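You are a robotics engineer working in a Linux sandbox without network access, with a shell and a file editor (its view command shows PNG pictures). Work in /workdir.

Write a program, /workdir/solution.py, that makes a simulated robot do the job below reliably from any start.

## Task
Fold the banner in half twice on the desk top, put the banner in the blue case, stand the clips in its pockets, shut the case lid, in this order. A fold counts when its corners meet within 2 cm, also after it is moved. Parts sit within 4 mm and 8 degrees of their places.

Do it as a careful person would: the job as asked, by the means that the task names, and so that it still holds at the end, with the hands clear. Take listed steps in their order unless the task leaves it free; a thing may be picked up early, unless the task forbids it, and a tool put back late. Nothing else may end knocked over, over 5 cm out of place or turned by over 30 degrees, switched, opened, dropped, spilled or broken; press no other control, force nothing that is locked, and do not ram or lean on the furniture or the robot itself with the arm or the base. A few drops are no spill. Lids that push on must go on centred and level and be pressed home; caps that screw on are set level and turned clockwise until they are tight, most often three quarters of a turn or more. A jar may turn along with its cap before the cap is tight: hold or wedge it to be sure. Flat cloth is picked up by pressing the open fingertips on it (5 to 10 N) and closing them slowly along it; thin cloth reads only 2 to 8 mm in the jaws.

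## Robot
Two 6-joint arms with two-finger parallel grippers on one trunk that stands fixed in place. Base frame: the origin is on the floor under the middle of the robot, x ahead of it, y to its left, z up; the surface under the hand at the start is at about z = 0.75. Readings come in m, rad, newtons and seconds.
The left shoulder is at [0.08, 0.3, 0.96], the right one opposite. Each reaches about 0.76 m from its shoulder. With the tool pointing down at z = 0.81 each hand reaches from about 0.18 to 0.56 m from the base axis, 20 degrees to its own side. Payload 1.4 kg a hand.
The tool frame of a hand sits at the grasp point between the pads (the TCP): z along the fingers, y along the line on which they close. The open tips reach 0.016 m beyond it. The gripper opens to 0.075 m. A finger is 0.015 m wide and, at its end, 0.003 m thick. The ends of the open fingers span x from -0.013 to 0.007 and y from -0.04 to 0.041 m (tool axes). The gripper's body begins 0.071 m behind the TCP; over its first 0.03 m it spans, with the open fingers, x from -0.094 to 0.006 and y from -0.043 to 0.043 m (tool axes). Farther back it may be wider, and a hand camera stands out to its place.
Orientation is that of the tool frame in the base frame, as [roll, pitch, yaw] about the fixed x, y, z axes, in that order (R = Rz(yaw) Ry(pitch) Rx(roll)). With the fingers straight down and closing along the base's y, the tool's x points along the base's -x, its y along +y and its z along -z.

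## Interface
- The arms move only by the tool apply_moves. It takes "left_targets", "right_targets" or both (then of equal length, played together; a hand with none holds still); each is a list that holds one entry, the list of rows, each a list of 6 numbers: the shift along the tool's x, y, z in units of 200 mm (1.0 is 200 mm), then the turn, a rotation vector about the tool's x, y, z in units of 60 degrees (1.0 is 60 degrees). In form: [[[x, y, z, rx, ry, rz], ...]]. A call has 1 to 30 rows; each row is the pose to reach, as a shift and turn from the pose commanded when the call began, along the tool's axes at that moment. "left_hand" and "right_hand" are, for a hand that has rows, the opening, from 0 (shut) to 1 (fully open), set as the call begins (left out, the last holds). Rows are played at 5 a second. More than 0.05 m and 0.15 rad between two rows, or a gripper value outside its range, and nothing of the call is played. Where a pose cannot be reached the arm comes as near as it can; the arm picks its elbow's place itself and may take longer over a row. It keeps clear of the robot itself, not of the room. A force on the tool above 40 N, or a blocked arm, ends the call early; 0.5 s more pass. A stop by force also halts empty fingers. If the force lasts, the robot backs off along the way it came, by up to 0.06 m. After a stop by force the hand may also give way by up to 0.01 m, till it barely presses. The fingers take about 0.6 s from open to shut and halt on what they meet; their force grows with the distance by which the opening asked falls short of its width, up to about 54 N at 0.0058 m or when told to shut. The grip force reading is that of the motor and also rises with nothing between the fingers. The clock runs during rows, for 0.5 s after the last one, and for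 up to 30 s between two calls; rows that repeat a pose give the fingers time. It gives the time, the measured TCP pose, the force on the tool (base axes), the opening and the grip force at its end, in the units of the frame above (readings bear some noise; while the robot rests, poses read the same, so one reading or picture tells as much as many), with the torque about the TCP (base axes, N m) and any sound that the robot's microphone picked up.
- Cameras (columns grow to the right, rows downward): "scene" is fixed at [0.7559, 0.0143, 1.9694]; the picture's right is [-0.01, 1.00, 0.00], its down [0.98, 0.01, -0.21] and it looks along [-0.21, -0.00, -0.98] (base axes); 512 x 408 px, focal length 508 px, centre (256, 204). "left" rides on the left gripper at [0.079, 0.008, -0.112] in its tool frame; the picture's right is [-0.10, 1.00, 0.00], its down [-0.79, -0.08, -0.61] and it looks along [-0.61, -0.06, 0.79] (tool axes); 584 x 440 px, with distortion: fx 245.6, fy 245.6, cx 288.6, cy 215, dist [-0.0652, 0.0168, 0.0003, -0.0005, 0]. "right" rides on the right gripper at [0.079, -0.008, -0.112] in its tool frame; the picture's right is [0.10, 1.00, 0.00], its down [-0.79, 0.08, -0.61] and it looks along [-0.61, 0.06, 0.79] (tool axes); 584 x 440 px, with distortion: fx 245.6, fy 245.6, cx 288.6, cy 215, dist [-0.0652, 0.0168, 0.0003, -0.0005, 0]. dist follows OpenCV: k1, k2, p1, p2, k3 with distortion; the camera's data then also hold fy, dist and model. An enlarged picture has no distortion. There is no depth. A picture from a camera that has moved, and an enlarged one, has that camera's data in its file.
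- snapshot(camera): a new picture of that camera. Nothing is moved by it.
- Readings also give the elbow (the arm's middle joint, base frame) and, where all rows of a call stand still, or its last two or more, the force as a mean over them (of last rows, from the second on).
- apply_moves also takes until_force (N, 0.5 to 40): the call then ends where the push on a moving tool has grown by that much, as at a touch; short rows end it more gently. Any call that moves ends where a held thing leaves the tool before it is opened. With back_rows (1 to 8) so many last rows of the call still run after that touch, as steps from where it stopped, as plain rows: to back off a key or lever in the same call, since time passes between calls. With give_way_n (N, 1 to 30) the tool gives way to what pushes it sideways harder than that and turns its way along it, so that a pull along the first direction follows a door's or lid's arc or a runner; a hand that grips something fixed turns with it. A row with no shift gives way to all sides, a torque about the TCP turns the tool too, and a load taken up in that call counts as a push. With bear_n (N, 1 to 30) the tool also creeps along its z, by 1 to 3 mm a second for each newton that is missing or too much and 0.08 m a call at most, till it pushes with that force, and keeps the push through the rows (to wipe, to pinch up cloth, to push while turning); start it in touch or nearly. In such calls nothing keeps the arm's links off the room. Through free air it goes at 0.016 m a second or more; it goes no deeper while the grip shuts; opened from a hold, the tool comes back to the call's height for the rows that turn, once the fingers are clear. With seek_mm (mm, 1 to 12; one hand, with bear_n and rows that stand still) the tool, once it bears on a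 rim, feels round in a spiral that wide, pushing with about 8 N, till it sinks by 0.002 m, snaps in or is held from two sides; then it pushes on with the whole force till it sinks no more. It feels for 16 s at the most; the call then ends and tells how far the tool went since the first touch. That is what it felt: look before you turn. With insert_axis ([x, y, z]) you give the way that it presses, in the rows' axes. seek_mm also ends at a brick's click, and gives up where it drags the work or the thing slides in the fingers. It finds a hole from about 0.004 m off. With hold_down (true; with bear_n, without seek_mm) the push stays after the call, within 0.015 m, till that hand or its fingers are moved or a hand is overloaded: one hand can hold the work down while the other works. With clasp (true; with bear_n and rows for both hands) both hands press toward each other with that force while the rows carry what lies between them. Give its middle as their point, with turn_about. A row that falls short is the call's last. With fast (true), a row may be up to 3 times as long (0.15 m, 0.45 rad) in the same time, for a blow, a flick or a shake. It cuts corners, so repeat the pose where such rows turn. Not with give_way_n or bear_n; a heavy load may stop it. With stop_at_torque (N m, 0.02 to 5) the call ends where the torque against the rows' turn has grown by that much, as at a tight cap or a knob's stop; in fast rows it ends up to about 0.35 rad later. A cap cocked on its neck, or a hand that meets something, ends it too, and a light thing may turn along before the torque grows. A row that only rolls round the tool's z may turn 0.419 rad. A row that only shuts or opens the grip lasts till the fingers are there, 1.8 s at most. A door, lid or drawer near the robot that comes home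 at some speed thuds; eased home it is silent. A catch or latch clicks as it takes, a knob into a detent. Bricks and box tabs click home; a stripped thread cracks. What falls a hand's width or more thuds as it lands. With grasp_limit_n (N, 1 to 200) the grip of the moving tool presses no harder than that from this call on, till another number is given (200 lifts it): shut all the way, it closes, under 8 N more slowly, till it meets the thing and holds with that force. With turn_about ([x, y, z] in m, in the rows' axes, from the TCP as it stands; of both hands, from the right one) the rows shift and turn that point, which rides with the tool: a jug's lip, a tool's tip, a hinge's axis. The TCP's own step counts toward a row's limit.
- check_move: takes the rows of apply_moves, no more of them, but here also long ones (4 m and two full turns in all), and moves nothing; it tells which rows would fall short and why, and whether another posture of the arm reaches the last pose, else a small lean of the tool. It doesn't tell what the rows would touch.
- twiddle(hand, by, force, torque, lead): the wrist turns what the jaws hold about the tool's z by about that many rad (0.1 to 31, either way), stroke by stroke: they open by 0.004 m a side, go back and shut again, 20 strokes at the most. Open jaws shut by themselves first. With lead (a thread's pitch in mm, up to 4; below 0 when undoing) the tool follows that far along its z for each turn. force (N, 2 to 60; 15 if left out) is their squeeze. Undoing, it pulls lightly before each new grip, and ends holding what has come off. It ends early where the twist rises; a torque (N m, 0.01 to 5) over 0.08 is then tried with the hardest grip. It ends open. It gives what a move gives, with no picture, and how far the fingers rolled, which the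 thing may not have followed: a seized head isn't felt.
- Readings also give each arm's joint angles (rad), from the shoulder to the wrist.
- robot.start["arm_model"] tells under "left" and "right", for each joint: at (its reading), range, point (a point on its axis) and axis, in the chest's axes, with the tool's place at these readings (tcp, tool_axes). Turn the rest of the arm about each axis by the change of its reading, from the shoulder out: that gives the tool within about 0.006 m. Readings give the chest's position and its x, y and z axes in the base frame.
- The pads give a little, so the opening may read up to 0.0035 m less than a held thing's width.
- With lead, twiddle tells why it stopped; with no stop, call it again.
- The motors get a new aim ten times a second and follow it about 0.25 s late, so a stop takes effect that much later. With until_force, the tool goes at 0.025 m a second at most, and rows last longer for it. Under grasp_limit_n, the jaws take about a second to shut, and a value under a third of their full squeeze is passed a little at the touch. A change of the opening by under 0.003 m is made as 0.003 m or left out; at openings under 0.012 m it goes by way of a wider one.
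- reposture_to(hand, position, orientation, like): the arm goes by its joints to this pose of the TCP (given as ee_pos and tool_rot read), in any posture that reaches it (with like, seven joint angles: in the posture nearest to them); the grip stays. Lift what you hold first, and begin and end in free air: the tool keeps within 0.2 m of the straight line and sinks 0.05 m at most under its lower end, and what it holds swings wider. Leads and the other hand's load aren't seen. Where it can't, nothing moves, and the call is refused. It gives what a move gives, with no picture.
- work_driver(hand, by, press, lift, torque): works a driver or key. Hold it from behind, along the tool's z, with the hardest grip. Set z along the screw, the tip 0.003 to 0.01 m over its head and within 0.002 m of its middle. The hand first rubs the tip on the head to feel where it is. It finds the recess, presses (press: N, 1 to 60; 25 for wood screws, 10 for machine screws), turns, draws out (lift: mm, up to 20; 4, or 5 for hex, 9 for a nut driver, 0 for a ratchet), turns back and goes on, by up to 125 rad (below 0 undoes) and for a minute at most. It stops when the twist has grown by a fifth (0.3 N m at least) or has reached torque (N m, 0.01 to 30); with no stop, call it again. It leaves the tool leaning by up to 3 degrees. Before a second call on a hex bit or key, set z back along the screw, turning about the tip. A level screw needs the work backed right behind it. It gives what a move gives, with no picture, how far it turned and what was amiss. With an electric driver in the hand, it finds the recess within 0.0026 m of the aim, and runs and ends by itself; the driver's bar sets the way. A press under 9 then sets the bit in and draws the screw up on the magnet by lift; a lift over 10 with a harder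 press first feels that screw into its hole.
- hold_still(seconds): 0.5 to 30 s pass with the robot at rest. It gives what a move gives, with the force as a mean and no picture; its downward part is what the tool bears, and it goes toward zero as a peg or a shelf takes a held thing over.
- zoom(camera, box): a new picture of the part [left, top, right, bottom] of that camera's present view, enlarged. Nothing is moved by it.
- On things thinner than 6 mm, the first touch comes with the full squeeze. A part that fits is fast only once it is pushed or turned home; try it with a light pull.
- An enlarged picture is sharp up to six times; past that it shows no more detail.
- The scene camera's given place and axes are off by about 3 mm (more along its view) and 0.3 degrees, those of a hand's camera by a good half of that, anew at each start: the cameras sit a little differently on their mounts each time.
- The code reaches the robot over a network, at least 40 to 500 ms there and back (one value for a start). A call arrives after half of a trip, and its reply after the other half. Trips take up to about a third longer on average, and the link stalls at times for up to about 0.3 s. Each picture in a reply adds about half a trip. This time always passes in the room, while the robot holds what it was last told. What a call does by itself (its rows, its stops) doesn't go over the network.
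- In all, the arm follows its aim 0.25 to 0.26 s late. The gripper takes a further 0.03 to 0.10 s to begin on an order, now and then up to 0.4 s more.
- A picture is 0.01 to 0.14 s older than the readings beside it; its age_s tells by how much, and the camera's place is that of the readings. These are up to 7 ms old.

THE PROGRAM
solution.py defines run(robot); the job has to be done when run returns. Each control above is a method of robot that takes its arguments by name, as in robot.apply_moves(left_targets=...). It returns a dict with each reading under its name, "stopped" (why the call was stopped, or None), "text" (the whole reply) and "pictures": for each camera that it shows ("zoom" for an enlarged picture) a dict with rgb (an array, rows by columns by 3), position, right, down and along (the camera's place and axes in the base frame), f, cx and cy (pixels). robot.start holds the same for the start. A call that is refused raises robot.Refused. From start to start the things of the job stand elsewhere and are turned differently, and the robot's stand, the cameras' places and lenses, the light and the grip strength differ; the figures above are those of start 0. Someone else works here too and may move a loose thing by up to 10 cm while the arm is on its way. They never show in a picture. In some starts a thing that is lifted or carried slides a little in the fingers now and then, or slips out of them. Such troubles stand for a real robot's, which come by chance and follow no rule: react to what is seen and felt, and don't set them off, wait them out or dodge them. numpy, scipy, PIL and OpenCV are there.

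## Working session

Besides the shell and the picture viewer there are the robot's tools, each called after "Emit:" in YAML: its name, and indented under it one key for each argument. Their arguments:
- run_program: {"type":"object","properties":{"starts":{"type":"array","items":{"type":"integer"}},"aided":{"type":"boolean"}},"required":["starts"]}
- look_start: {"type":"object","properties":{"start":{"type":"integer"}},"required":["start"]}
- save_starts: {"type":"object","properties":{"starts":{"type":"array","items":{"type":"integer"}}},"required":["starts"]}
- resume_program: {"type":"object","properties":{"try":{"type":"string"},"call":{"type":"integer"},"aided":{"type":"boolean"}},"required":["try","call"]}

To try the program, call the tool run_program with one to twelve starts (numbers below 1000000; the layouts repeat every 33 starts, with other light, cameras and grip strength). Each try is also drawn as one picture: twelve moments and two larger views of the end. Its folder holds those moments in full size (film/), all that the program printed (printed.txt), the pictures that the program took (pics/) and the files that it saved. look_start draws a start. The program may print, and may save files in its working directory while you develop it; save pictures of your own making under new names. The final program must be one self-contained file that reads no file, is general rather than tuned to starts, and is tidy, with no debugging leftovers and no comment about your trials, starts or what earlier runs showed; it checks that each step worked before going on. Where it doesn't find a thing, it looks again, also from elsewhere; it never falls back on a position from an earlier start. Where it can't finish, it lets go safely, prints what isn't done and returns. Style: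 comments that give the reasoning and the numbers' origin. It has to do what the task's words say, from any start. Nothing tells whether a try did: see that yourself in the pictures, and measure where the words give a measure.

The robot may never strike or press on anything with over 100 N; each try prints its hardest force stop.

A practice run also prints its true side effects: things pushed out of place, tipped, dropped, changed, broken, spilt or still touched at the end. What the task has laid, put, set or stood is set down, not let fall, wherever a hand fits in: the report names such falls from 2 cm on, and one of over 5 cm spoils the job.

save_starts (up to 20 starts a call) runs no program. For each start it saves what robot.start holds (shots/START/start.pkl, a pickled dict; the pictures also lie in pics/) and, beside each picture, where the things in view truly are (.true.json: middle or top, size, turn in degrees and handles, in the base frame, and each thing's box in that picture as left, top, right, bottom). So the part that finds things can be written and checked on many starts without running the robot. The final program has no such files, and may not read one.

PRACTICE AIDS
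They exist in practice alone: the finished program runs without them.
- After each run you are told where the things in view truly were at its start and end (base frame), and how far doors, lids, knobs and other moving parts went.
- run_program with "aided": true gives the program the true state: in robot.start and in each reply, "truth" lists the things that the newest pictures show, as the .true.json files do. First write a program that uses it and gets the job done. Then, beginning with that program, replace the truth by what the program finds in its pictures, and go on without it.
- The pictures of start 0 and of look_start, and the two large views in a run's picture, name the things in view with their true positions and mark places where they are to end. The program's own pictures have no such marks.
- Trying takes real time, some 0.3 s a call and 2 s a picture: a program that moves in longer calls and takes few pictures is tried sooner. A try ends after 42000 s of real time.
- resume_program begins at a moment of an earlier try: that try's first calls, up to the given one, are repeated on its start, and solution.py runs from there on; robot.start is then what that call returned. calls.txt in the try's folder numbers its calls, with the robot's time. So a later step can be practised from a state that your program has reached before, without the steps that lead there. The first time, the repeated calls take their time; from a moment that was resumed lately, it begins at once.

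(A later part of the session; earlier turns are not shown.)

```bash
cd /workdir; cat src/55_spread.py
```

```text
# ---------------------------------------------------------------------------------------------
# Spreading the banner out
# ---------------------------------------------------------------------------------------------

DIAGONAL = np.hypot(LONG, SHORT)
GRIP_INSET = 0.02  # a pinched corner is held about this far in
DROPS = {LONG: SHORT - GRIP_INSET, DIAGONAL: LONG * SHORT / DIAGONAL}
APEX_ASIDE = (LONG**2 - SHORT**2) / (2 * DIAGONAL)  # of the free corners from the diagonal's middle
PLEAT_HEIGHT = 0.017  # of the cloth that stands between the fingers
HEM = 0.042  # a pleat this far behind a corner leaves the corner itself free
PATIENCE = 1800  # seconds after which the banner is given up; spreading and folding it once take about 400
BEAM_X, BEAM_HEIGHT = 0.163, 0.125  # the front of the beam that carries the arms, and how far over the desk a hand clears it


def length_held(span):
    """Which of the banner's lengths is taken to lie between hands that have it taut this far apart."""
    return DIAGONAL if span > LONG - 0.01 else LONG


class Spreader(ClothHands):
    """Opens the heap out: by a corner, then by the diagonal, then by a long side.

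    Each time the banner is hung and laid down again, the part that hung lowest trails behind, smooth and easy to take.
    """

    def __init__(self, arms, eyes):
        super().__init__(arms, eyes)
        self.tried = []
        self.front_outside = None  # which way round the banner has been folded before, if it has

    def draw_heap_from(self, place, view):
        """Pinch the heap from above near a place, lift that part and set it down farther off along the desk."""
        inward, way = unit(view.middle - place), [0, np.sign(view.middle[1] - place[1]), 0]
        choices = self.pinch_choices("left", Tip.side(place + 0.045 * inward, inward), ON_TIP)
        log('DRAW HEAP', mm(place), len(choices))
        if choices and self.pinch(choices[0]):
            point, axes = choices[0].pose(0, shut=1)
            self.arms.go("left", *((point + np.multiply(way, off) + [0, 0, rise], axes) for off, rise in ((0.01, 0.07), (0.1, 0.07), (0.1, 0.025))))
        self.let_go()

    def take_any(self, view):
        """Pinch the tip that is most like a corner. Returns the hand that holds it, or None."""
        def unlikeness(tip):
            return tip.angle - 5 * norm(tip.place - view.middle)

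        tips = sorted(view.tips, key=unlikeness)[:4] + [view.tip_toward([-1, side]) for side in (-1, 0, 1)]
        choices = [choice for tip, hand in product(tips, HANDS) for choice in self.pinch_choices(hand, tip, ON_HEAP)[:1]]
        # A tip that has been tried in vain gives way to another.
        pinch = min(choices, default=None, key=lambda choice: unlikeness(choice.tip) + 0.3 * choice.cost + 0.3 * (choice.hand == "right")
                    + sum(norm(choice.tip.place - place) < 0.03 for place in self.tried))
        if pinch is None:
            raise Trouble("the banner is out of reach")
        self.tried.append(pinch.tip.place)
        return pinch.hand if self.pinch(pinch) else None

    def take_upper(self, view):
        """Pinch the folded banner from above, till the fingers have its upper layer alone. Returns the hand, or None.

        Taken at a tip, it would be held by all layers and stay folded however it hangs.
        """
        room = ndimage.distance_transform_edt(view.mask)
        places, tried = view.chart.points[room > 0.7 * room.max()][::10, :2], [view.middle]
        for thickest in (TWO_LAYERS, TWO_LAYERS, FULL_GAP):
            tried.append(max(places, key=lambda place: min(norm(place - other) for other in tried)))
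            # The first fold's crease lies on the far side; a finger that slid away from it would draw the lower layer along.
            tip = Tip.side(tried[-1] - [ON_TIP / 2, 0], heading(0))
            pinch = min((choice for hand in HANDS for choice in self.pinch_choices(hand, tip, ON_TIP)[:1]),
                        key=lambda choice: choice.cost + 0.3 * (choice.hand == "right"), default=None)
            if pinch and self.pinch(pinch) and self.arms.gap(pinch.hand) < thickest:
                return pinch.hand
            self.let_go()
        return None

    def take_trailing(self, hand, expected, most_unlike):
        """Pinch the corner that trails about there, while the other hand keeps its hold. Returns whether that worked."""
        other = self.arms.aim[OTHER[hand]]

        def unlikeness(tip):
            return 10 * norm(tip.place - expected.place) + abs(wrap(bearing(tip.inward) - bearing(expected.inward))) + max(tip.angle - 1.7, 0)

        def tip_in(view):
            dbg_view(view, self)
            tips = view.tips + [view.tip_toward(-expected.inward)] if view.found else []
            return min((tip for tip in tips if view.seen[tip.index] and unlikeness(tip) < most_unlike), key=unlikeness, default=None)

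        self.park([hand])
        tip = tip_in(self.eyes.banner())
        if tip is None:
            # The arm that holds may hide it from the scene camera.
            above = at(np.maximum(expected.place - [0.03, 0], [0.29, -1]), 0.2)
            hovers = [upright(hand, above, outward(hand, above) + twist) for twist in (0, 0.4, -0.4, 0.8, -0.8)]
            hover = max(hovers, key=lambda pose: round(min(between_arms({hand: pose, OTHER[hand]: other}), 2 * ARM_ROOM), 2))
            if not self.travel({hand: hover}, {hand: FULL_GAP}, 0.12, wait=2):
                tip = tip_in(self.eyes.banner_near(hand, expected.place, LAYER, 0.22))
        if tip is None:
            return False
        log('trailing', hand[0], 'exp', mm(expected.place), 'off', mm(tip.place - expected.place), 'from holder', mm(norm(tip.place - other[0][:2])), round(unlikeness(tip), 1))
        choices = [choice for choice in self.pinch_choices(hand, tip, ON_TIP)[:40] if all(
            between_arms({hand: choice.pose(rise), OTHER[hand]: other}) > ARM_ROOM for rise in (0, 0.1))]
        return bool(choices) and self.pinch(choices[0])

    def take_tail(self, holder):
        """Hung by any point, the banner's lowest point is a corner: lay that down sideways for the other hand to take."""
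        arms, way = self.arms, np.array([0.0, SIDE[holder]])
        # Clear of the case, and where one hand can hold it high and the other reach it.
        beside = self.case.place[1]
        y = max(beside + 0.19, -0.13) if holder == "left" else np.clip(beside + 0.4, 0.03, 0.22)
        place = np.array([max(self.edge + 0.12, 0.36), y])

        def station(point, height, lean=0.0):
            # Leaning the way it goes, the hand leaves room over the tail.
            axes = turn(np.append(across(way), 0) * lean) @ tool(outward(holder, point))
            return fingertips_at(holder, at(point, height), axes)

        midway = (fingertips(arms.aim[holder])[:2] + place + 0.1 * way) / 2
        if arms.go(holder, station(midway, 0.3), station(place, 0.53), speed=0.3, wait=2):
            return False
        if not self.shake({holder: np.append(SWING * way, -0.03)}):
            return False
        dbg_hung(self, 'single', holder)
        path = [station(place + along * way, height, lean) for along, height, lean in ((0.1, 0.42, 0), (0.26, 0.28, 0.3), (0.38, 0.2, 0.6))]
        if arms.go(holder, *path, speed=0.3) or not self.holds(holder):
            return False
        return self.take_trailing(OTHER[holder], Tip.square(place + 0.04 * way, way), 3.2)

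    @property
    def overhang(self):
        """How far before the desk's edge the banner is let down."""
        return min((self.edge - BEAM_X) * 0.6, 0.05)

    def hanging_lane(self):
        """Where the banner can hang and be shaken clear of the case and of the robot."""
        return Lane([max(self.edge + 0.07, 0.31), max(self.case.place[1] + 0.39, 0.0)], 0.0)

    def stretch(self, grasp):
        """Lift the banner with both hands and draw it taut. Returns the grasp as it is then, or None."""
        lane, height = self.hanging_lane(), grasp.drop + 0.06
        if not self.hang(grasp, lane, -HANG_BACK, height):
            return None
        # The arms are soft: where the hands no longer follow, the cloth is taut.
        while grasp.span < DIAGONAL and grasp.span - self.span() < 0.022:
            grasp = grasp.spanning(grasp.span + 0.025)
            if not self.carry([grasp.poses(lane, -HANG_BACK, height)], 0.1):
                return None
        log('taut', mm(self.span() - 0.008)); dbg_hung(self, 'taut')
        return grasp.spanning(self.span() - 0.008)

    def stretch_corners(self, span):
        """The same for hands that hold a corner each and start this far apart."""
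        aim = self.arms.aim
        slant = self.hands_lane().slant
        # Hands that point nearly along their arms take least room; a twisted grip does no harm at this stage.
        yaws = {hand: outward(hand, point) + wrap(yaw_of(axes) - outward(hand, point)) for hand, (point, axes) in aim.items()}
        axes = {hand: tool(np.clip(yaws[hand] - slant + 0.4 * SIDE[hand], -0.7, 0.7) - 0.4 * SIDE[hand]) for hand in HANDS}
        grasp = self.stretch(Grasp(axes, {hand: SIDE[hand] * span / 2 for hand in HANDS}, DROPS[LONG]))
        return grasp and Grasp(axes, grasp.lefts, DROPS[length_held(grasp.span)])

    def leave_to(self, holder):
        """The other hand lets go of the hanging banner."""
        self.arms.grip({OTHER[holder]: 0.05})
        self.park([OTHER[holder]])

    def take_diagonal(self, holder):
        """Each hand in turn takes the lowest corner, till the two hold opposite ones. Returns the grasp, or None."""
        # Good holds on the diagonal measured 0.46 to 0.49 m; in the end a worse one will do.
        for least in (0.45, 0.44, 0.41, 0.0):
            grasp = self.take_tail(holder) and self.stretch_corners(0.33)
            if not grasp or grasp.span > least:
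                return grasp
            holder = OTHER[holder]
            self.leave_to(holder)

    @lru_cache(None)
    def ease_when_flat(self, x, y, ahead):
        """What it costs to take the banner this far behind its near edge, which is laid to (x, y) or comes to lie a little beyond."""
        lanes = Lane([x, y], 0.0), Lane([x + 0.02, y + 0.01], 0.07)
        return np.mean([pinching_cost(self.best_pair([lane.sides(ahead, LONG)], ON_FLAT, PLEAT)) for lane in lanes])

    def plan_lay(self, grasp, next_pinches):
        """The best lane in which to lay the banner down, away from the robot, to be pinched next at these depths."""
        widths = (LONG, LONG) if length_held(grasp.span) == LONG else (0, grasp.span)
        lane, cost = self.best_lane(grasp, self.lanes(widths, grasp.drop, [0.0], (0.035, 0.06, 0.085)), lambda lane: [(lane, grasp.drop, 0.012)],
                                    lambda lane: sum(self.ease_when_flat(*lane.origin, ahead) for ahead in next_pinches))
        log('lane', mm(lane.origin), round(lane.slant, 2), 'cost', round(cost, 1))
        return lane

    def lay(self, grasp, next_pinches):
        """Shake the banner and lay it down. Returns the lane, or None.

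        Its lower edge goes down between the robot and the desk and is drawn up over the desk's edge,
        which opens corners that are bent under.
        """
        lane, drop = self.plan_lay(grasp, next_pinches), grasp.drop
        aloft = Lane([self.hanging_lane().origin[0], lane.origin[1]], 0.0)
        if not (self.carry([grasp.poses(aloft, -HANG_BACK, drop + 0.07)]) and self.shake_out(aloft)):
            return None
        dbg_hung(self, 'shaken')
        brink = self.edge - lane.origin[0]
        gap = brink - self.overhang
        stations = [(gap, drop - 0.08), (brink + 0.05, drop - 0.11), (0.6 * drop, 0.07), (drop - 0.035, 0.03), (drop, 0.012)]
        laid = (self.carry([grasp.poses(lane, gap, drop + 0.04)], 0.12, wait=5)
                and self.carry([grasp.poses(lane, *station) for station in stations], [0.12, 0.12, 0.15, 0.12, 0.08]))
        return lane if laid else None

    def upper_corner(self, lane):
        """For the banner laid down by its diagonal: the hand on whose side the upper layer's free corner lies, and about where.

        Only one face is printed, with a stripe along each short side, so just one of the two layers shows a stripe:
        the upper one if the middle, where they overlap, shows print too.
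        """
        view = self.eyes.banner()
        if view.found:
            lane = Lane(lane.point(lane.local(view.line - lane.origin)[:, 0].min()), lane.slant)
        striped = max(HANDS, key=lambda hand: view.printed(lane, (0, 0.1), sorted([0.02 * SIDE[hand], 0.25 * SIDE[hand]])))
        hand = striped if view.printed(lane, (0.13, 0.3), (-0.08, 0.08)) > PRINTED else OTHER[striped]
        dbg_view(view, self); log('upper', hand, 'striped', striped, round(view.printed(lane, (0.13, 0.3), (-0.08, 0.08)), 2))
        return hand, Tip.square(lane.point(0.015, SIDE[hand] * APEX_ASIDE), lane.ahead)

    def open_out(self, holder):
        """Lift what a hand has pinched and lay it down by a long side. A hand that took the lower layer's corner would twist it."""
        grasp = holder and self.take_diagonal(holder)
        for _ in range(3):
            by_side = grasp and length_held(grasp.span) == LONG
            lane = grasp and self.lay(grasp, [HEM] if by_side else [])
            if not lane:
                break
            if by_side:
                self.release(dict.fromkeys(HANDS, 0.6 * lane.ahead), 0.05)
                break
            taker, corner = self.upper_corner(lane)
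            self.release({taker: 0.6 * lane.ahead}, 0.05)
            grasp = self.take_trailing(taker, corner, 2.4) and self.stretch_corners(0.27)
            if grasp and grasp.span < SHORT + 0.01:
                self.leave_to(OTHER[taker])
                grasp = self.take_diagonal(OTHER[taker])
        self.let_go()

    def turn_over(self, pinches):
        """Lay the banner down anew by the pleats behind its near corners, so that its far edge trails and is drawn flat.

        A pinched corner stays creased; these are only turned up in a hem, which falls open when it next hangs.
        """
        grasp = self.stretch(Grasp.of(pinches, SHORT - HEM - PLEAT_HEIGHT))
        lane = grasp and self.lay(grasp, [HEM, SHORT / 2])
        if lane:
            self.release(dict.fromkeys(HANDS, lane.ahead), 0.04)
        self.let_go()
        return bool(lane)

    def measure(self, slant=0.0):
        """The banner as a sheet, from a picture that it fills."""
        line = self.look().line
        low, high = line.min(0) - 0.03, line.max(0) + 0.03
        return Sheet(BannerView(self.eyes.desk(low, high), low, high), slant)

    @staticmethod
    def is_open(sheet):
        """Whether the banner lies in one layer but for its edges, with a long side toward the robot."""
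        return (sheet.view.area > 0.55 * LONG * SHORT and -0.06 < sheet.width - LONG < 0.02
                and all(55 < np.degrees(corner.angle) < 130 for corner in sheet.near))

    @staticmethod
    def is_smooth(sheet, most_lack):
        """Whether its near edge has its whole length and two whole corners."""
        return sheet.width > LONG - 0.012 and all(corner.lack < most_lack and 80 < np.degrees(corner.angle) < 103 for corner in sheet.near)

    def unfold(self):
        """If the banner lies as a strip, take its upper layer by two pleats and turn it over. Returns whether that was done."""
        strip = self.measure()
        is_strip = abs(strip.width - LONG) < 0.07 and np.abs(strip.depths - SHORT / 2).max() < 0.04
        # The fingers keep off the sides, where the lower layer may stick out.
        tips = [Tip.side(tip.place + 0.01 * tip.inward, tip.inward) for tip in strip.on_sides(HEM)] if is_strip else []
        pinches = tips and self.best_pair([tips], ON_FLAT, PLEAT)
        log('UNFOLD', bool(pinches))
        if not pinches:
            return False
        for p in pinches:
            # The far finger stays where it is: it would draw the lower layer along by the crease.
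            p.sweep = 0.65 * ON_FLAT * strip.ahead
        self.pleat(pinches)
        holders = [hand for hand in HANDS if PINCHED < self.arms.gap(hand) < TWO_LAYERS]
        if len(holders) == 2:
            return self.turn_over(pinches)
        if holders:
            self.leave_to(holders[0])
            self.open_out(holders[0])
        self.let_go()
        return False

    def spread(self, make_room, folded):
        """Returns the sheet once both long edges in turn have lain smooth toward the robot.

        A corner that is turned in on top outlasts all turns, but the first fold draws it over the desk's edge.
        So after three turns a smooth near edge will do.
        """
        turns, smooth, self.tried = 0, folded and self.unfold(), []
        while self.arms.state["time"] < PATIENCE:
            make_room(self.draw_heap_from)
            sheet = self.measure(); dbg_sheet(self, sheet)
            # Blur takes up to 5 mm off a whole corner; one that is turned in lacks 11 mm or more.
            was_smooth, smooth = smooth, self.is_open(sheet) and self.is_smooth(sheet, 0.007 + 0.001 * turns)
            # A fold leaves its crease: with the other face up, that is a valley just where a pleat has to rise.
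            right_way_up = self.front_outside in (None, sheet.shows_front()) or turns > 4
            # A deeper hem would reach the middle, where the fingers pinch next.
            if smooth and (was_smooth or turns > 2) and right_way_up and sheet.depths.min() > SHORT - HEM - 0.02:
                return sheet
            pinches = turns < 6 and self.is_open(sheet) and self.best_pair([sheet.on_sides(HEM)], ON_FLAT, PLEAT)
            log('ROUND', 'turn' if pinches else 'diagonal', smooth if pinches else folded, 'front' if sheet.shows_front() else 'back')
            if pinches:
                turned = self.pleat(pinches) and self.turn_over(pinches)
                turns, smooth, folded = turns + 1, smooth and turned, False
                self.let_go()
            else:
                self.open_out((self.take_upper if folded else self.take_any)(self.look()))
                # Should it not lie open now, the other way of taking it up is tried.
                turns, smooth, folded = 0, False, not folded
        raise Trouble("the banner would not lie or fold neatly")
```

```bash
cd /workdir; cat src/60_fold.py src/90_run.py
```

```text
# ---------------------------------------------------------------------------------------------
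# Folding
# ---------------------------------------------------------------------------------------------

OVERDRAW = 0.03  # the folded banner is drawn on by this much while it is laid down, which pulls it straight
CREASE, OPEN_SIDE = 0, 1  # the strip's far and near edge
# For the pleats there: how far inside the edge the fingers' middle keeps, and their opening and stroke on flat cloth.
# At the crease they have to take both layers and not the upper one alone; at the open side they stand clear of a broad hump.
CROSS_PLEATS = {CREASE: (0.009, ON_FLAT, GATHERED), OPEN_SIDE: (0.018, 0.068, 0.034)}
RIDGE_PULL = 0.007  # drawn away by the pleat at the crease, the halves lag and close in at the open side by about as much
RIDGE_OPENING = 0.04  # allows for the errors of camera and arm
RIDGE_INSETS = {"left": 0.012, "right": 0.018}  # of the hands' places from the ridge's ends
SLIDING_GAP = 0.018  # loose round the packet's crease, yet too narrow for it to fall over
LEANS = np.arange(0, 0.76, 0.15)
# Of the 2 cm by which corners may lie apart, so much may show after the first fold and after both.
STRIP_APART, PACKET_APART = 0.01, 0.016


class Astride:
    """A way for a hand to stand astride a ridge of the cloth, this far along the ridge's lane.

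    Two hands on one ridge are so near each other that they have to tilt apart along it and to lean to their own sides.
    """

    def __init__(self, hand, ridge, ahead, opening, tilt, lean):
        self.hand, self.ridge, self.ahead, self.opening, self.tilt, self.lean = hand, ridge, ahead, opening, tilt, lean
        self.axes = yawed(ridge.slant) @ turn([-SIDE[hand] * lean, 0, 0]) @ tool(0, tilt)
        # Where the right hand leans, its higher finger may pass over the inner layer.
        self.cost = (8 if hand == "right" else 1) * lean + 0.4 * abs(tilt)
        self.floor, self.height = 0.0, NIP_HEIGHT  # of the flat cloth as this hand feels it, and of the fingertips

    def leaning(self, more):
        return Astride(self.hand, self.ridge, self.ahead, self.opening, self.tilt, self.lean + more)

    def pose(self, height, shut=0.0, back=0.0):
        """The pose with the lowest corner of the fingertips this far above the desk, once they have shut by that share."""
        corner = (1 - shut) * self.opening / 2 * abs(self.axes[2, 1]) + 0.007 * abs(self.axes[2, 0])
        return at(self.ridge.point(self.ahead - back), height + corner) - TIP * self.axes[:, 2], self.axes


class Folder(Spreader):
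    """Each fold: pinch a pleat at both ends of its line and lift it, so that the halves hang down alike, then lay them down.

    The corners are never gripped: they hang free and trail side by side.
    """

    def drawing_up(self, grasp, lane):
        """Stations that let the hanging halves down before the desk's edge, draw them up over it and round into a lane.

        Set down on the desk's top instead, the lower half's edge would often be tucked under.
        """
        drop, inside = grasp.drop, np.sign(lane.slant) * (grasp.span / 2 + PLEAT_INSET)
        pivot = lane.point(-OVERDRAW, inside)
        slants = np.linspace(0, lane.slant, 1 + int(np.ceil(abs(lane.slant) / 0.3)))
        arc = [Lane(pivot - inside * across(heading(slant)), slant) for slant in slants]
        brink = self.edge - arc[0].origin[0]
        # Where the gap before the desk is narrow, the hands lean away from the robot's beam and stay above it.
        lean = 10 * max(0.0, BEAM_X + 0.045 - self.edge + self.overhang)
        over = [(brink - self.overhang, drop + 0.04, lean), (brink - self.overhang, max(drop - 0.04, BEAM_HEIGHT if lean else 0), lean),
                (brink - 0.3 * self.overhang, drop - 0.04, lean), (brink + 0.3 * drop, drop - 0.045)]
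        # The heights follow the curve in which a dragged cloth hangs.
        down = [(0.82 * drop - OVERDRAW / 2, 0.42 * drop), (drop - 0.012, 0.025), (drop, 0.012)]
        return ([(arc[0], *station) for station in over] + [(way, 0.58 * drop, 0.68 * drop) for way in arc]
                + [(lane, *station) for station in down])

    def best_fold_lane(self, grasp, lanes, onward, least=np.inf):
        def hardest(lane):
            stations = self.drawing_up(grasp, lane)
            return stations[-1], stations[-3], stations[-4]

        return self.best_lane(grasp, lanes, hardest, onward, least)

    def lay_folded(self, grasp, lane):
        """Lift the pleat that both hands hold and lay the halves down in the lane. Returns whether they held on."""
        arms, stations = self.arms, self.drawing_up(grasp, lane)
        # Up on the spot at first, so that neither half is rolled over on the desk.
        spot = self.hands_lane()
        if not (self.hang(grasp, Lane(spot.origin, 0.3 * spot.slant), 0, 0.8 * grasp.drop, 0.12)
                and self.hang(grasp, *stations[0][:3]) and self.carry([arms.aim], wait=5)):
            return False
        dbg_halves(self, 'still', stations[0][0])
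        return self.carry([grasp.poses(*station) for station in stations[1:]], 0.1)

    def fold_once(self, sheet):
        """Long side onto long side. Returns the strip if the corners meet, else None."""
        best, least = None, np.inf
        lanes = self.lanes((LONG, LONG), SHORT / 2, [0.0], (0.035, 0.06, 0.09, 0.12))
        for pinches in islice(self.pairs(sheet.on_sides(SHORT / 2), ON_FLAT, PLEAT), 8):
            grasp = Grasp.of(pinches, SHORT / 2 - PLEAT_HEIGHT)
            lane, cost = self.best_fold_lane(grasp, lanes, self.ease_of_folding_again, least - pinching_cost(pinches))
            if lane:
                best, least = (pinches, grasp, lane), cost + pinching_cost(pinches)
        log('plan', best and ([(mm(p.tip.place), round(np.degrees(p.yaw)), p.tilt) for p in best[0]], mm(best[2].origin)), round(least, 1))
        if best is None:
            return None
        pinches, grasp, lane = best
        laid = self.pleat(pinches) and self.lay_folded(grasp, lane)
        if laid:
            dbg_halves(self, 'down', lane)
            self.release(dict.fromkeys(HANDS, lane.ahead), 0.04)
            self.front_outside = sheet.shows_front()
        self.let_go()
        strip = laid and self.measure()
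        dbg_fold(self, 1, strip, LONG, SHORT / 2, STRIP_APART)
        return strip if strip and strip.is_neat(LONG, SHORT / 2, STRIP_APART) else None

    def ways_astride(self, hand, ridge, ahead, opening, tilts, leans):
        """Those that the arm can make, best first."""
        def is_possible(pose):
            return (joint_room(hand, *pose) > 0.08 and off_trunk(hand, pose) > TRUNK_ROOM and off_desk(hand, pose) > 0.008
                    and self.case.clearance(hand, pose, walls=False) > 0.03)

        ways = [Astride(hand, ridge, ahead, opening, tilt, lean) for tilt, lean in product(tilts, leans)]
        return sorted((way for way in ways if is_possible(way.pose(NIP_HEIGHT, 1)) and is_possible(way.pose(0.035))), key=lambda way: way.cost)

    def cross_pleat(self, middle, depth, edge, gathered=0.0):
        """The left hand's best pinch at an edge of a strip with this midline, where so much is gathered already; or None."""
        inset, opening, stroke = CROSS_PLEATS[edge]
        gathered = np.clip(gathered, 0, stroke - 0.004)
        tip = middle.ends(depth)[edge]
        tip.place = tip.place + (inset - PLEAT_INSET) * tip.inward
        pinch = next((p for p in self.pinch_choices("left", tip, opening - gathered, MIDDLE) if abs(p.yaw) < 1), None)
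        if pinch:
            pinch.stroke = stroke - gathered
        return pinch

    def ridge_grips(self, ridge, depth):
        """The right and the left hand's best ways to take the two ends of a ridge, or None."""
        rights = [(right, arm_spheres("right", right.pose(NIP_HEIGHT, 1)))
                  for right in self.ways_astride("right", ridge, RIDGE_INSETS["right"], RIDGE_OPENING, LEANS, LEANS[:5])]
        lefts = [(left, [arm_spheres("left", left.pose(*stage)) for stage in ((NIP_HEIGHT, 1), (0.03, 0), (0.09, 0))])
                 for left in self.ways_astride("left", ridge, depth - RIDGE_INSETS["left"], RIDGE_OPENING, (-0.3, -0.15, 0, 0.15), LEANS)]
        pairs = [(right, left) for (right, holding), (left, coming) in product(rights, lefts)
                 if all(between_spheres(holding, stage) > ARM_ROOM for stage in coming)]
        return min(pairs, key=pinching_cost, default=None)

    @lru_cache(None)
    def ease_of_folding_again(self, lane):
        """What it costs to raise a ridge and to take it, where the strip comes to lie within a centimetre of a lane."""
        costs = []
        for off in (-0.01, 0.01):
            middle = Lane(lane.origin + off, 0.0)
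            pleats = [self.cross_pleat(middle, SHORT / 2, edge) for edge in CROSS_PLEATS]
            grips = all(pleats) and self.ridge_grips(middle, SHORT / 2)
            costs.append(pinching_cost(grips and (*pleats, *grips)))
        return np.mean(costs)

    def raise_ridge(self, strip, widths):
        """Raise a ridge of both layers right across a strip that had these widths. Returns the strip as it is then, or None.

        A pleat at the crease draws the halves in, which leaves a hump of both layers at the open side, half as large.
        A second pleat there makes that steep. Pushed together without fingers beside it, it would get a flat top.
        """
        for edge in (CREASE, OPEN_SIDE):
            pleat = self.cross_pleat(*strip.midline(), edge, (widths - strip.widths())[edge])
            held = pleat and self.pleat([pleat])
            whole = held and (edge == CREASE or self.arms.gap("left") > TWO_LAYERS)
            if held and edge == CREASE:
                point, axes = self.arms.aim["left"]
                self.arms.go("left", (point + np.append(RIDGE_PULL * strip.ahead, 0), axes), speed=0.05, despite=(LOST,))
            if held:
                self.release({"left": np.zeros(2)}, 0.04)
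            self.let_go()
            strip = whole and self.measure()
            dbg_ridge(self, edge, strip, widths)
            if not strip:
                return None
        # The outline shows whether the lower layer has come along, and whether the ridge is a double one.
        gathered = widths - strip.widths()
        return strip if gathered[OPEN_SIDE] > 0.025 and gathered.max() < 0.054 else None

    def flatten(self):
        """Draw a ridge out again by sliding the strip's ends apart. Returns the strip if its corners still meet, else None."""
        strip = self.measure()
        tips = [Tip.side(tip.place + 0.03 * tip.inward, tip.inward) for tip in strip.on_sides(0.065)]
        presses = self.best_pair([tips], FULL_GAP, PLEAT)
        if presses and self.hover(presses) and not self.press(presses):
            # The soft arms lag by half of this while the fingers slide.
            self.arms.follow({p.hand: [p.pose(-p.depth, p.shift + 0.05 * SIDE[p.hand] * strip.left)] for p in presses}, 0.05, wait=2)
        strip = self.measure()
        dbg_fold(self, 1, strip, LONG, SHORT / 2, STRIP_APART); log('FLATTENED', mm(strip.widths()), mm(strip.apart(LONG, SHORT / 2)))
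        return strip if strip.apart(LONG, SHORT / 2) < PACKET_APART and strip.widths().min() > LONG - 0.025 else None

    def take_ridge(self, astride):
        """Shut the fingers on the ridge just above the flat cloth: pressing, they would slide the upper layer over the lower."""
        arms, hand = self.arms, astride.hand
        if self.travel({hand: astride.pose(0.035)}, {hand: astride.opening}, 0.11, wait=1):
            return False
        arms.settle([hand], 0.003, 2)
        dbg_hover(self, hand); log('   hover', hand[0], mm(arms.pose(hand)[0] - arms.aim[hand][0]))
        # The desk is felt for, as the hand's height is known to no better than a centimetre.
        for height in np.arange(0.014, -0.03, -0.005):
            if arms.go(hand, astride.pose(height), speed=0.1):
                return False
            lag = arms.pose(hand)[0][2] - arms.aim[hand][0][2]
            if lag > 0.007:
                break
        astride.floor, astride.height = height + lag, height + lag + NIP_HEIGHT
        return self.shut_on(astride)

    def shut_on(self, astride):
        """Returns whether the fingers have the ridge between them."""
        arms, hand = self.arms, astride.hand
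        for _ in range(2):
            arms.go(hand, astride.pose(astride.height), gap=astride.opening, speed=0.05)
            arms.settle([hand], 0.0015, 3)
            dbg_hover(self, hand); log('   risen', mm(astride.height), mm(arms.pose(hand)[0] - arms.aim[hand][0]))
            for shut in np.linspace(0, 1, 1 + int(np.ceil(astride.opening / 0.021)))[1:]:
                arms.play({hand: [astride.pose(astride.height, shut)]}, {hand: (1 - shut) * astride.opening}, wait=int(shut == 1),
                          grasp_limit_n=30, despite=(LOST,))
                if shut < 1:
                    arms.settle([hand], 0.0025, 2)
            dbg_hover(self, hand); log('   shut', mm(arms.pose(hand)[0] - arms.aim[hand][0]), arms.gap(hand))
            if self.holds(hand, PINCHED):
                return arms.gap(hand) < WEDGED
            dbg_keel(self, 'miss', astride.ridge)
            astride.height -= 0.004
        return False

    def crease_grip(self, grasp, lane):
        """The right hand's best way to stand astride the middle of the packet's crease, tilted to pass the lid; or None."""
        crease = Lane(lane.point(grasp.drop, grasp.lefts["right"] - RIDGE_INSETS["right"]), lane.slant + np.pi / 2)
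        return next(iter(self.ways_astride("right", crease, SHORT / 4, SLIDING_GAP, LEANS[3:], LEANS[:4])), None)

    def ease_of_stowing(self, grasp, lane):
        """What it costs to take the packet by its crease and to steer it into the case, where it lies in a lane."""
        grip = self.crease_grip(grasp, lane)
        aside = lane.point(grasp.drop)[0] - self.case.place[0] - BAY_X
        return grip.cost + 2 * abs(lane.slant + np.pi / 2) + 5 * abs(aside) if grip else np.inf

    def slide_along(self, grip, lane):
        """Let go of the packet, the right hand staying astride its crease and moving to the middle. Returns whether it got there.

        The crease then still stands upright and can be taken with all its layers. Once it has fallen over, any pinch shifts them.
        """
        arms = self.arms
        self.release({"left": lane.ahead}, 0.04)
        self.park(["left"])
        start = grip.pose(grip.height, back=grip.ahead - RIDGE_INSETS["right"])
        if arms.go("right", start, speed=0.06) or arms.grip({"right": SLIDING_GAP}, wait=2, despite=(LOST,)):
            return False
        dbg_hover(self, 'right'); dbg_spread(self, 'opened', lane)
        return not arms.go("right", grip.pose(grip.height), speed=0.04, wait=2)

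    def lies_square(self, lane):
        """Whether the packet's trailing end, which the hand leaves in view, is little wider or longer than one layer."""
        low, high = lane.origin - 0.17, lane.origin + 0.17
        view = BannerView(self.eyes.desk(low, high), low, high)
        if not view.found:
            return False
        aheads = view.line @ lane.ahead
        end = view.line[aheads < aheads.min() + 0.08]
        width = min(np.ptp(end @ across(heading(lane.slant + off))) for off in np.arange(-0.2, 0.21, 0.02))
        dbg_view(view, self); dbg_spread(self, 'FOLD2 ' + mm(width) + ' tail ' + mm(aheads.min() - lane.origin @ lane.ahead), lane)
        # Halves that are alike end a centimetre or so ahead of the lane's start.
        return width < SHORT / 2 + PACKET_APART and aheads.min() > lane.origin @ lane.ahead - 0.008

    def lay_packet(self, right, left):
        """Lay the strip down folded by the ridge that the hands hold. Returns the right hand's stance at the crease, or None."""
        tilt = max(right.tilt, 0.45)
        axes = {"left": tool(np.pi / 2, min(left.tilt, tilt - 0.75)), "right": tool(np.pi / 2, tilt)}
        grasp = Grasp(axes, dict.fromkeys(HANDS, 0.0), LONG / 2 - PLEAT_HEIGHT).spanning(left.ahead - right.ahead)
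        lanes = self.lanes((SHORT / 2, SHORT / 2), LONG / 2, np.arange(-1.5, -0.5, 0.15), (0.04, 0.07, 0.1))
        lane, cost = self.best_fold_lane(grasp, lanes, lambda lane: self.ease_of_stowing(grasp, lane))
        log('plan', mm(right.ridge.point(right.ahead)), [(round(float(k.tilt), 2), round(float(k.lean), 2)) for k in (left, right)], lane and (mm(lane.origin), round(float(lane.slant), 2)), round(cost, 1))
        if lane and self.lay_folded(grasp, lane):
            dbg_halves(self, 'down', lane)
            grip = self.crease_grip(grasp, lane)
            grip.height = right.floor + NIP_HEIGHT - LAYER / 2
            if self.slide_along(grip, lane) and self.lies_square(lane):
                return grip
        self.let_go()
        return None

    def fold_again(self, strip):
        """One end of the strip onto the other. If the corners meet, returns the right hand's stance at the crease, else None.

        From above, the fingers would catch only the upper layer at the open side. So the pleat is begun at the crease,
        where the layers are one, and stands right across before the hands take it.
        """
        widths = strip.widths()
        for _ in range(3):
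            ridged = self.raise_ridge(strip, widths)
            grips = ridged and self.ridge_grips(*ridged.midline())
            # The robot may reckon the left elbow nearer to the right wrist than it is, and hold it back.
            if grips and self.take_ridge(grips[0]) and any(map(self.take_ridge, (grips[1], grips[1].leaning(0.2)))):
                return self.lay_packet(*grips)
            self.let_go()
            strip = self.flatten()
            if not strip:
                break
        return None
# ---------------------------------------------------------------------------------------------
# The job
# ---------------------------------------------------------------------------------------------


def get_ready(crew):
    """Clear the scene camera's view, find the case, and learn from it how far off arms and cameras are."""
    arms = crew.arms
    arms.follow({hand: [raised(arms.aim[hand], 0.04), PARKED[hand]] for hand in HANDS}, 0.4)
    crew.locate_case()
    calibrate(crew.eyes)


def run(robot):
    arms = Arms(robot)
    eyes = Eyes(robot, arms)
    cloth, clips, lid = Stower(arms, eyes), ClipHands(arms, eyes), LidHand(arms, eyes)
    steps = [("find the case", lambda: get_ready(cloth)),
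             ("fold the banner twice and put it in the case", lambda: cloth.pack(clips.clear_lane)),
             ("stand the clips in the pockets", clips.stand_clips),
             ("shut the lid", lid.shut_lid)]
    for number, (_, step) in enumerate(steps):
        try:
            step()
        except (Trouble, robot.Refused) as trouble:
            print(f"Stopped, as {trouble}. Not done: " + "; ".join(name for name, _ in steps[number:]) + ".")
            with suppress(Trouble, robot.Refused):
                if eyes.case:
                    cloth.let_go()
            return
    print("The banner is folded and in the case, the clips stand in the pockets, and the lid is shut.")
```

```bash
cd /workdir; cat src/65_stow.py src/30_bannerview.py
```

```text
# ---------------------------------------------------------------------------------------------
# Putting the banner in the case
# ---------------------------------------------------------------------------------------------

STOW_HEIGHT = 0.108
TAIL = 0.18  # how much of the packet trails behind the fingers
TAIL_Y = 0.097  # where the packet's corners come to lie: it is 0.21 m long, in a case of 0.25 m


class Stower(Folder):
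    """Takes the packet by the middle of its crease, all layers together, and draws it into the case."""

    def way_in(self, grip):
        """Poses that draw the packet over the wall and down to the floor.

        The hand stays high till the tail has dropped off the rim: lower, the tail would stand up against the wall and flip over.
        It keeps the tilt of its grip, as a tilt would steer the cloth aside.
        """
        case = self.case
        axes = yawed(case.yaw) @ turn([0.2, 0, 0]) @ tool(0, grip.tilt)
        start, rest = case.local(fingertips(grip.pose(0)))[1], TAIL_Y - TAIL
        stations = [(max(start - 0.06, 0.18), 0.075), (0.14, STOW_HEIGHT), (CASE_INSIDE - 0.92 * TAIL, STOW_HEIGHT),
                    (rest + 0.01, 0.06), (rest, 0.028), (rest, CASE_FLOOR + 0.012)]
        return [(case.point([BAY_X, y, height]) - TIP * axes[:, 2], axes) for y, height in stations]

    def draw_in(self, grip):
        if not self.eyes.check_case(self.case):
            self.eyes.find_case(self.eyes.scene())
        grip.height -= 0.003
        # If need be the outer layer will do, as the inner one lies within it all the way.
        self.shut_on(grip)
        if self.holds("right") and not self.arms.go("right", *self.way_in(grip), speed=[0.1] * 2 + [0.06] * 4) and self.holds("right"):
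            dbg_hover(self, 'right'); dbg_spread(self, 'inside', Lane(self.case.place, 0))
            self.release({"right": -0.4 * across(heading(self.case.yaw))}, 0.04)

    def look_at_case(self, *heights):
        """The banner in the case and beside it as if it lay at each of these heights, with its outline in the case's frame."""
        self.park()
        self.locate_case()
        low, high = self.case.place - 0.16, self.case.place + [0.16, 0.28]
        camera = self.eyes.desk(low, high)
        views = [BannerView(camera, low, high, height) for height in heights]
        return [(view, (view.line - self.case.place) @ yawed(self.case.yaw)[:2, :2]) for view in views]

    def is_stowed(self):
        """Whether the banner lies within the rim and clear of the pockets, with its layers still on one another."""
        (view, outline), (_, at_rim) = self.look_at_case(CASE_FLOOR + LAYER, CASE_RIM)
        dbg_view(view, self)
        if not view.found:
            return False
        packet = Sheet(view, self.case.yaw - np.pi / 2)
        # When there is no time for another attempt, a doubtful fold is better than none.
        most_apart = PACKET_APART if self.arms.state["time"] < PATIENCE - 200 else 2 * PACKET_APART
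        log('STOWED x', mm([outline[:, 0].min(), outline[:, 0].max()]), 'y', mm([outline[:, 1].min(), outline[:, 1].max()]), 'rim', mm(np.abs(at_rim).max(0)))
        dbg_fold(self, 3, packet, SHORT / 2, LONG / 2, most_apart); dbg_stowed(self)
        return (outline[:, 0].min() > DIVIDER_X[0] - 0.006 and np.abs(at_rim).max() < CASE_HALF + 0.004
                and packet.is_neat(SHORT / 2, LONG / 2, most_apart, hidden=1))

    def take_out(self):
        """Lift the banner back onto the desk if any of it is in the case. Returns whether it was."""
        for attempt in range(4):
            [(view, outline)] = self.look_at_case(CASE_FLOOR + LAYER)
            if np.abs(outline).max(1).min(initial=1) > CASE_HALF + 0.01:
                return attempt > 0
            # The hand fits in the middle of the bay, and beside the case.
            x, y, _ = np.moveaxis(self.case.local(view.chart.points), -1, 0)
            free = (abs(x - 0.015) < 0.05) & (abs(y) < 0.06) | (abs(x) < 0.08) & (y > CASE_HALF + 0.07)
            depth = ndimage.distance_transform_edt(view.mask) * free
            place, ahead = view.chart.points[np.unravel_index(depth.argmax(), depth.shape)][:2], heading(self.case.yaw)
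            tip = Tip.side(place - PLEAT_INSET * ahead, ahead)
            if depth.max() > 0 and self.pinch(Pinch("right", tip, self.case.yaw, 0.3, ON_TIP)):
                # High enough for the banner to hang clear of the walls, should it fall open.
                self.arms.go("right", *(upright("right", at(place + [-0.05, aside], 0.45), self.case.yaw) for aside in (0, 0.3)))
            self.let_go()
        raise Trouble("the banner lies badly in the case and would not come out")

    def stow(self, grip):
        """Returns whether the packet is in the case. If it is not, the banner is on the desk."""
        self.draw_in(grip)
        if not self.holds("right") and self.is_stowed():
            return True
        self.let_go()
        self.take_out()
        return False

    def pack(self, make_room):
        """Spread, fold twice and stow. Whichever of these goes wrong, the banner is spread out anew."""
        folded = False
        while True:
            sheet = self.spread(make_room, folded)
            self.locate_case()
            strip = self.fold_once(sheet)
            grip = strip and self.fold_again(strip)
            if grip and self.stow(grip):
                return
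            folded = not grip
# ---------------------------------------------------------------------------------------------
# Seeing the banner
# ---------------------------------------------------------------------------------------------

LONG, SHORT = 0.42, 0.297  # the banner's sides, measured where it lay flat
PRINTED = 0.07  # the share of print in the banner's middle measures over 0.16 on its front and under 0.02 on its back


class Tip:
    """A pointed place of the banner's outline, with the two edges that leave it."""

    def __init__(self, place, edges, index=0):
        self.place, self.edges, self.index = place, edges, index
        self.inward = unit(edges[0] + edges[1])
        self.angle = float(np.arccos(np.clip(edges[0] @ edges[1], -1, 1)))
        self.lack = 0.0  # by how much the cloth falls short of it

    @classmethod
    def square(cls, place, inward):
        return cls(place, [heading(bearing(inward) + side * np.pi / 4) for side in (-1, 1)])

    @classmethod
    def side(cls, place, inward):
        """A place on a straight edge."""
        tip = cls(place, [-across(inward), across(inward)])
        tip.inward = inward
        return tip


class BannerView:
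    """The banner's outline on the desk and the tips of that outline, from one picture."""

    def __init__(self, camera, low, high, height=0.002):
        self.camera = camera
        self.chart = chart = Chart(low, high, height)
        self.tint = camera.sample(np.where(camera.hidden, 0, purpleness(camera.rgb)), chart.points)
        self.hidden = cv2.dilate(camera.sample(camera.hidden.astype(np.uint8), chart.points, 1), disc(4))
        self.hidden[[0, 1, -2, -1]] = self.hidden[:, [0, 1, -2, -1]] = 1
        ground = cv2.morphologyEx((self.tint > 0.3).astype(np.uint8), cv2.MORPH_OPEN, disc(1))
        # The print is too pale to tell from the floor by itself, but it is never far from the ground colour.
        mask = ground | (cv2.morphologyEx(ground, cv2.MORPH_CLOSE, disc(11)) & (self.tint > 0.06))
        labels, count = ndimage.label(ndimage.binary_fill_holes(cv2.morphologyEx(mask, cv2.MORPH_CLOSE, disc(2))))
        sizes = np.bincount(labels.ravel(), minlength=2)[1:]
        self.mask = labels == 1 + sizes.argmax()
        self.area = sizes.max() * chart.cell**2
        self.found = self.area > 4e-4
        self.tips, self.line = [], np.zeros((0, 2))
        if self.found:
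            self.middle = chart.points[self.mask][:, :2].mean(0)
            self.line = self._even(chart.outline(self.mask))
            self.seen = chart.read(self.hidden, self.line) == 0
            self.tips = self._find_tips()

    @staticmethod
    def _even(line):
        """The outline smoothed and with one point for each millimetre."""
        line = ndimage.gaussian_filter1d(line, 1.5, axis=0, mode="wrap")
        line = np.vstack([line, line[:1]])
        run = np.append(0, np.cumsum(np.linalg.norm(np.diff(line, axis=0), axis=1)))
        steps = np.arange(0, run[-1], 0.001)
        return np.column_stack([np.interp(steps, run, line[:, k]) for k in (0, 1)])

    def _find_tips(self):
        line = self.line
        ahead, behind = np.roll(line, -18, 0) - line, np.roll(line, 18, 0) - line
        opening = (np.arctan2(behind[:, 1], behind[:, 0]) - np.arctan2(ahead[:, 1], ahead[:, 0])) % (2 * np.pi)
        sharpest = (opening == ndimage.minimum_filter1d(opening, 31, mode="wrap")) & (opening < np.radians(140))
        return [self._tip_at(index) for index in np.flatnonzero(sharpest & self.seen)]

    def _tip_at(self, index):
        sides = [self.line[(index + sign * np.arange(5, 26)) % len(self.line)] for sign in (1, -1)]
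        edges = [unit(side[10:].mean(0) - side[:10].mean(0)) for side in sides]
        tip = Tip(self.line[index], edges, index)
        if tip.angle > np.radians(150):
            tip.inward = across(unit(edges[0] - edges[1]))
        return tip

    def tip_toward(self, direction):
        """The place of the outline that sticks out farthest in a direction."""
        index = int(np.argmax(self.line @ direction))
        return min([tip for tip in self.tips if norm(tip.place - self.line[index]) < 0.012] or [self._tip_at(index)],
                   key=lambda tip: tip.angle)

    def straight(self, index, steps):
        """A point of the line that fits the outline these steps on from an index, and its direction."""
        part = self.line[(index + steps) % len(self.line)]
        way = np.linalg.svd(part - part.mean(0), full_matrices=False)[2][0]
        return part.mean(0), way * np.sign(way @ (part[-1] - part[0]))

    def corner_toward(self, direction):
        """The corner farthest in a direction, placed where its two edges would meet even if it is turned in."""
        corner = self.tip_toward(direction)
        for _ in range(2):
            (first, onward), (second, back) = (self.straight(corner.index, sign * np.arange(28, 86)) for sign in (1, -1))
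            if abs(onward @ back) < 0.9:
                place = first + onward * np.linalg.solve(np.column_stack([onward, -back]), second - first)[0]
                gaps = np.linalg.norm(self.line - place, axis=1)
                corner = Tip(place, [onward, back], int(gaps.argmin()))
                corner.lack = max(0.0, -cv2.pointPolygonTest(self.line.astype(np.float32), tuple(map(float, place)), True))
        return corner

    def along_edge(self, corner, sign, distance):
        """The place on the outline that far from a corner, counterclockwise if the sign is 1."""
        order = (corner.index + sign * np.arange(len(self.line))) % len(self.line)
        index = order[np.argmax(np.linalg.norm(self.line[order] - corner.place, axis=1) >= distance)]
        return Tip.side(self.line[index], across(self.straight(index, np.arange(-22, 41) * sign)[1] * sign))

    def printed(self, lane, aheads, lefts):
        """The share of the banner that shows print in this part of a lane."""
        local = lane.local(self.chart.points[..., :2] - lane.origin)
        part = (cv2.erode(self.mask.astype(np.uint8), disc(4)) > 0) & (self.hidden == 0)
        for axis, (low, high) in enumerate((aheads, lefts)):
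            part &= (low < local[..., axis]) & (local[..., axis] < high)
        return (self.tint[part] < 0.3).sum() / (part.sum() + 100)


class Lane:
    """A strip of the desk along which the banner is drawn out; its trailing edge comes to rest at the origin."""

    def __init__(self, origin, slant, cost=0.0):
        self.origin, self.slant, self.cost = np.array(origin), slant, cost
        self.ahead, self.left = heading(slant), across(heading(slant))

    @classmethod
    def behind(cls, tips):
        """The lane that starts at an end of the banner, given as its left and right tip."""
        return cls((tips[0].place + tips[1].place) / 2, bearing(tips[0].place - tips[1].place) - np.pi / 2)

    def point(self, ahead, left=0.0):
        return self.origin + ahead * self.ahead + left * self.left

    def local(self, way):
        return np.stack([way @ self.ahead, way @ self.left], -1)

    def sides(self, ahead, width):
        """The places that far ahead on the left and the right edge of a cloth in the lane."""
        return [Tip.side(self.point(ahead, side * width / 2), -side * self.left) for side in (1, -1)]

    def ends(self, depth, left=0.0):
        """The places on the far and the near edge of a cloth in the lane."""
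        return [Tip.side(self.point(depth, left), -self.ahead), Tip.side(self.point(0, left), self.ahead)]


class Sheet(Lane):
    """The banner as a lane of about the given slant that starts between its two near corners."""

    def __init__(self, view, slant):
        way = Lane([0, 0], slant)
        self.view, self.near = view, [view.corner_toward(0.8 * side * way.left - way.ahead) for side in (1, -1)]
        lane = Lane.behind(self.near)
        super().__init__(lane.origin, lane.slant)
        self.width = norm(self.near[0].place - self.near[1].place)
        local = self.local(view.line - self.origin)
        self.extent = np.ptp(local, axis=0)
        # The depth in each of five strips, which a layer that sticks out adds to.
        strips = [local[abs(local[:, 1] - share * self.width) < 0.06 * self.width, 0] for share in (0.4, 0.2, 0, -0.2, -0.4)]
        self.depths = np.array([np.ptp(strip) if len(strip) else 0.0 for strip in strips])
        self.depth = float(np.median(self.depths))
        log('sheet', mm(self.origin), round(self.slant, 2), 'w', mm(self.width), 'd', mm(self.depths), 'ext', mm(self.extent), 'corners', [(mm(c.lack), round(np.degrees(c.angle))) for c in self.near], 'A', round(view.area, 3))

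    def shows_front(self):
        return self.view.printed(self, (0.08, 0.22), (-0.1, 0.1)) > PRINTED

    def apart(self, width, depth):
        """How far apart the corners of a fold of this size lie, by its outline.

        A layer that sticks out sideways adds as much to the width, a longer one half as much to the depth.
        Blur takes a millimetre or two off the width.
        """
        return np.hypot(max(self.extent[1] - width + 0.001, 0), 2 * max(self.depths.max() - depth - 0.001, 0))

    def is_neat(self, width, depth, most_apart, hidden=0):
        """Whether it is such a fold, with whole corners that meet; so many of its strips may be partly hidden.

        A crease that stands up takes some off the depth.
        """
        return (self.apart(width, depth) < most_apart and max(corner.lack for corner in self.near) < 0.003 + most_apart / 2
                and self.width > width - 0.012 and np.sort(self.depths)[hidden] > depth - 0.018)

    def on_sides(self, distance):
        """The places on the left and the right edge that far from the near corners."""
        return [self.view.along_edge(corner, sign, distance) for corner, sign in zip(self.near, (-1, 1))]

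    def widths(self):
        """Those of its far and its near edge."""
        far = [self.view.corner_toward(0.8 * side * self.left + self.ahead).place for side in (1, -1)]
        return np.array([norm(far[0] - far[1]), self.width])

    def midline(self):
        """The lane right across its middle, and the depth there. Both are taken just beside it, where no ridge stands."""
        local = self.local(self.view.line - self.origin)
        near, far = np.percentile(local[abs(abs(local[:, 1]) - 0.035) < 0.015, 0], [25, 75])
        return Lane(self.point(near), self.slant), far - near
```

```bash
cd /workdir; ls runs | tail -20; cat dev/seq.sh dev/p.sh; dev/seq.sh 053
```

```text
051_start76
051_start79
051_start81
051_start82
051_start86
051_start88
051_start90
051_start93
053_start101
053_start102
053_start103
053_start105
053_start108
053_start111
053_start112
053_start115
053_start119
053_start121
053_start123
053_start99
#!/bin/bash
# seq.sh RUN: event sequence per start
for d in /workdir/runs/$1_start*; do echo -n "${d##*start}: "; grep -E "FOLD[123] |FORCED|UNFOLD|FLATTENED|RIDGE|DRAW|Traceback|CASE MOVED|checkpoint (stowed|clips)|ROUND" $d/log.txt | sed -E 's/^\[([0-9]+)\.[0-9]\|[0-9]+\] */\1 /; s/ top-bottom.*//; s/ \[\[.*//; s/ROUND //; s/checkpoint //; s/ true//; s/FLATTENED.*/flat/; s/FOLD/F/; s/ True/+/; s/ False/-/; s/diagonal/D/; s/turn/t/; s/UNF(OLD)?/U/; s/^[0-9]+ (t|U|flat)/\1/' | tr '\n' ';' ; echo; done
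#!/bin/bash
# p.sh RUN start from to [width]
awk -F'[][|]' -v a=$3 -v b=$4 '$2>=a && $2<=b' /workdir/runs/$1_start$2/log.txt | grep -v -E "clips \[|checkpoint|\] case " | sed 's/|[0-9]*\]/]/; s/np.float64//g' | cut -c1-${5:-190}
101: 60 D- back;t+ back;258 F1 8+;295 RIDGE 1 not held;309 F1 6+;flat;347 RIDGE 1 not held;361 F1 7+;flat;403 RIDGE 1 not held;417 F1 8+;flat;U+;556 CASE MOVED [-56,-338] -6;t- back;t- front;t- back;
102: 95 D- front;t+ back;t+ back;t- back;t- front;417 F1 9+;
103: 85 D- front;256 D+ front;t+ back;t+ back;t+ front;t+ front;t+ back;677 F1 6+;802 F2 150 tail 10 11;828 F3 8+;828 stowed 535;1024 clips 661;
105: 73 D- front;t+ front;288 F1 14+;418 F2 153 tail 10 19;418 FORCED;U-;423 D+ back;514 D- back;554 D+ back;t+ front;t+ back;t+ front;922 F1 6+;971 RIDGE 1 not held;985 F1 6+;flat;1033 RIDGE 1 not held;1047 F1 6+;flat;1102 RIDGE 1 not held;1116 F1 15-;flat;U+;1141 D+ back;
108: 83 D- back;t+ back;276 F1 8+;396 F2 152 tail 12 14;396 FORCED;U-;401 D+ front;t- front;t+ back;721 F1 6+;841 F2 148 tail 11 9;862 F3 6+;862 stowed 604;1060 clips 730;
111: 89 D- front;t- front;t+ back;387 F1 5+;524 F2 149 tail 7 10;524 FORCED;U-;529 D+ front;t+ back;t- front;t+ back;891 F1 74+;936 RIDGE 1 not held;950 F1 75+;flat;1080 F2 151 tail 12 13;1102 F3 13+;1102 stowed 699;
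112: 70 D- back;265 D+ back;427 D- back;t+ front;t- front;t- front;t- front;t- front;t- front;726 D- front;t- back;t- back;t- back;1107 F1 not laid;U-;t- front;t+ back;1251 F1 4+;1298 RIDGE 1 not held;
115: 85 D- front;t+ back;380 F1 12+;413 RIDGE 0 not held;428 F1 11+;flat;461 RIDGE 0 not held;476 F1 7+;flat;508 RIDGE 0 not held;524 F1 7+;flat;U+;552 D+ front;653 D- front;t- back;t+ front;t+ back;992 F1 9+;1025 RIDGE 0 not held;1041 F1 9+;flat;1079 RIDGE 0 not held;1095 F1 9+;flat;1125 RIDGE 0 not held;1141 F1 10+;flat;U+;
119: 63 D- front;t- back;t+ front;358 F1 13+;469 F2 149 tail 10 15;469 FORCED;U-;474 D+ back;562 D- back;t- back;t- front;t- back;t+ front;916 F1 13+;955 RIDGE 1 not held;969 F1 20-;flat;1002 RIDGE 1 not held;1015 F1 22-;flat;1054 RIDGE 1 not held;1067 F1 24-;flat;U+;t- front;t- back;t+ front;
121: 155 D- back;t+ front;t+ front;t+ back;587 F1 9+;737 F2 148 tail -1 8;763 F3 8+;763 stowed 424;1042 clips 571;
123: 94 D- back;267 D+ front;t- back;t- back;t- back;t- back;t- back;t+ front;652 D- back;t+ front;t+ front;t- front;t- front;t- front;t- front;947 D- front;t+ back;t- front;t- front;t- front;t+ back;
99: 86 D- front;t+ back;300 F1 11+;432 F2 149 tail 12 12;432 FORCED;U-;437 D+ front;t+ front;t- back;t+ front;t+ back;886 F1 6+;976 F1 13-;flat;1068 F1 18-;flat;1119 RIDGE 1 not held;1133 F1 22-;flat;U+;1183 D+ back;
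```

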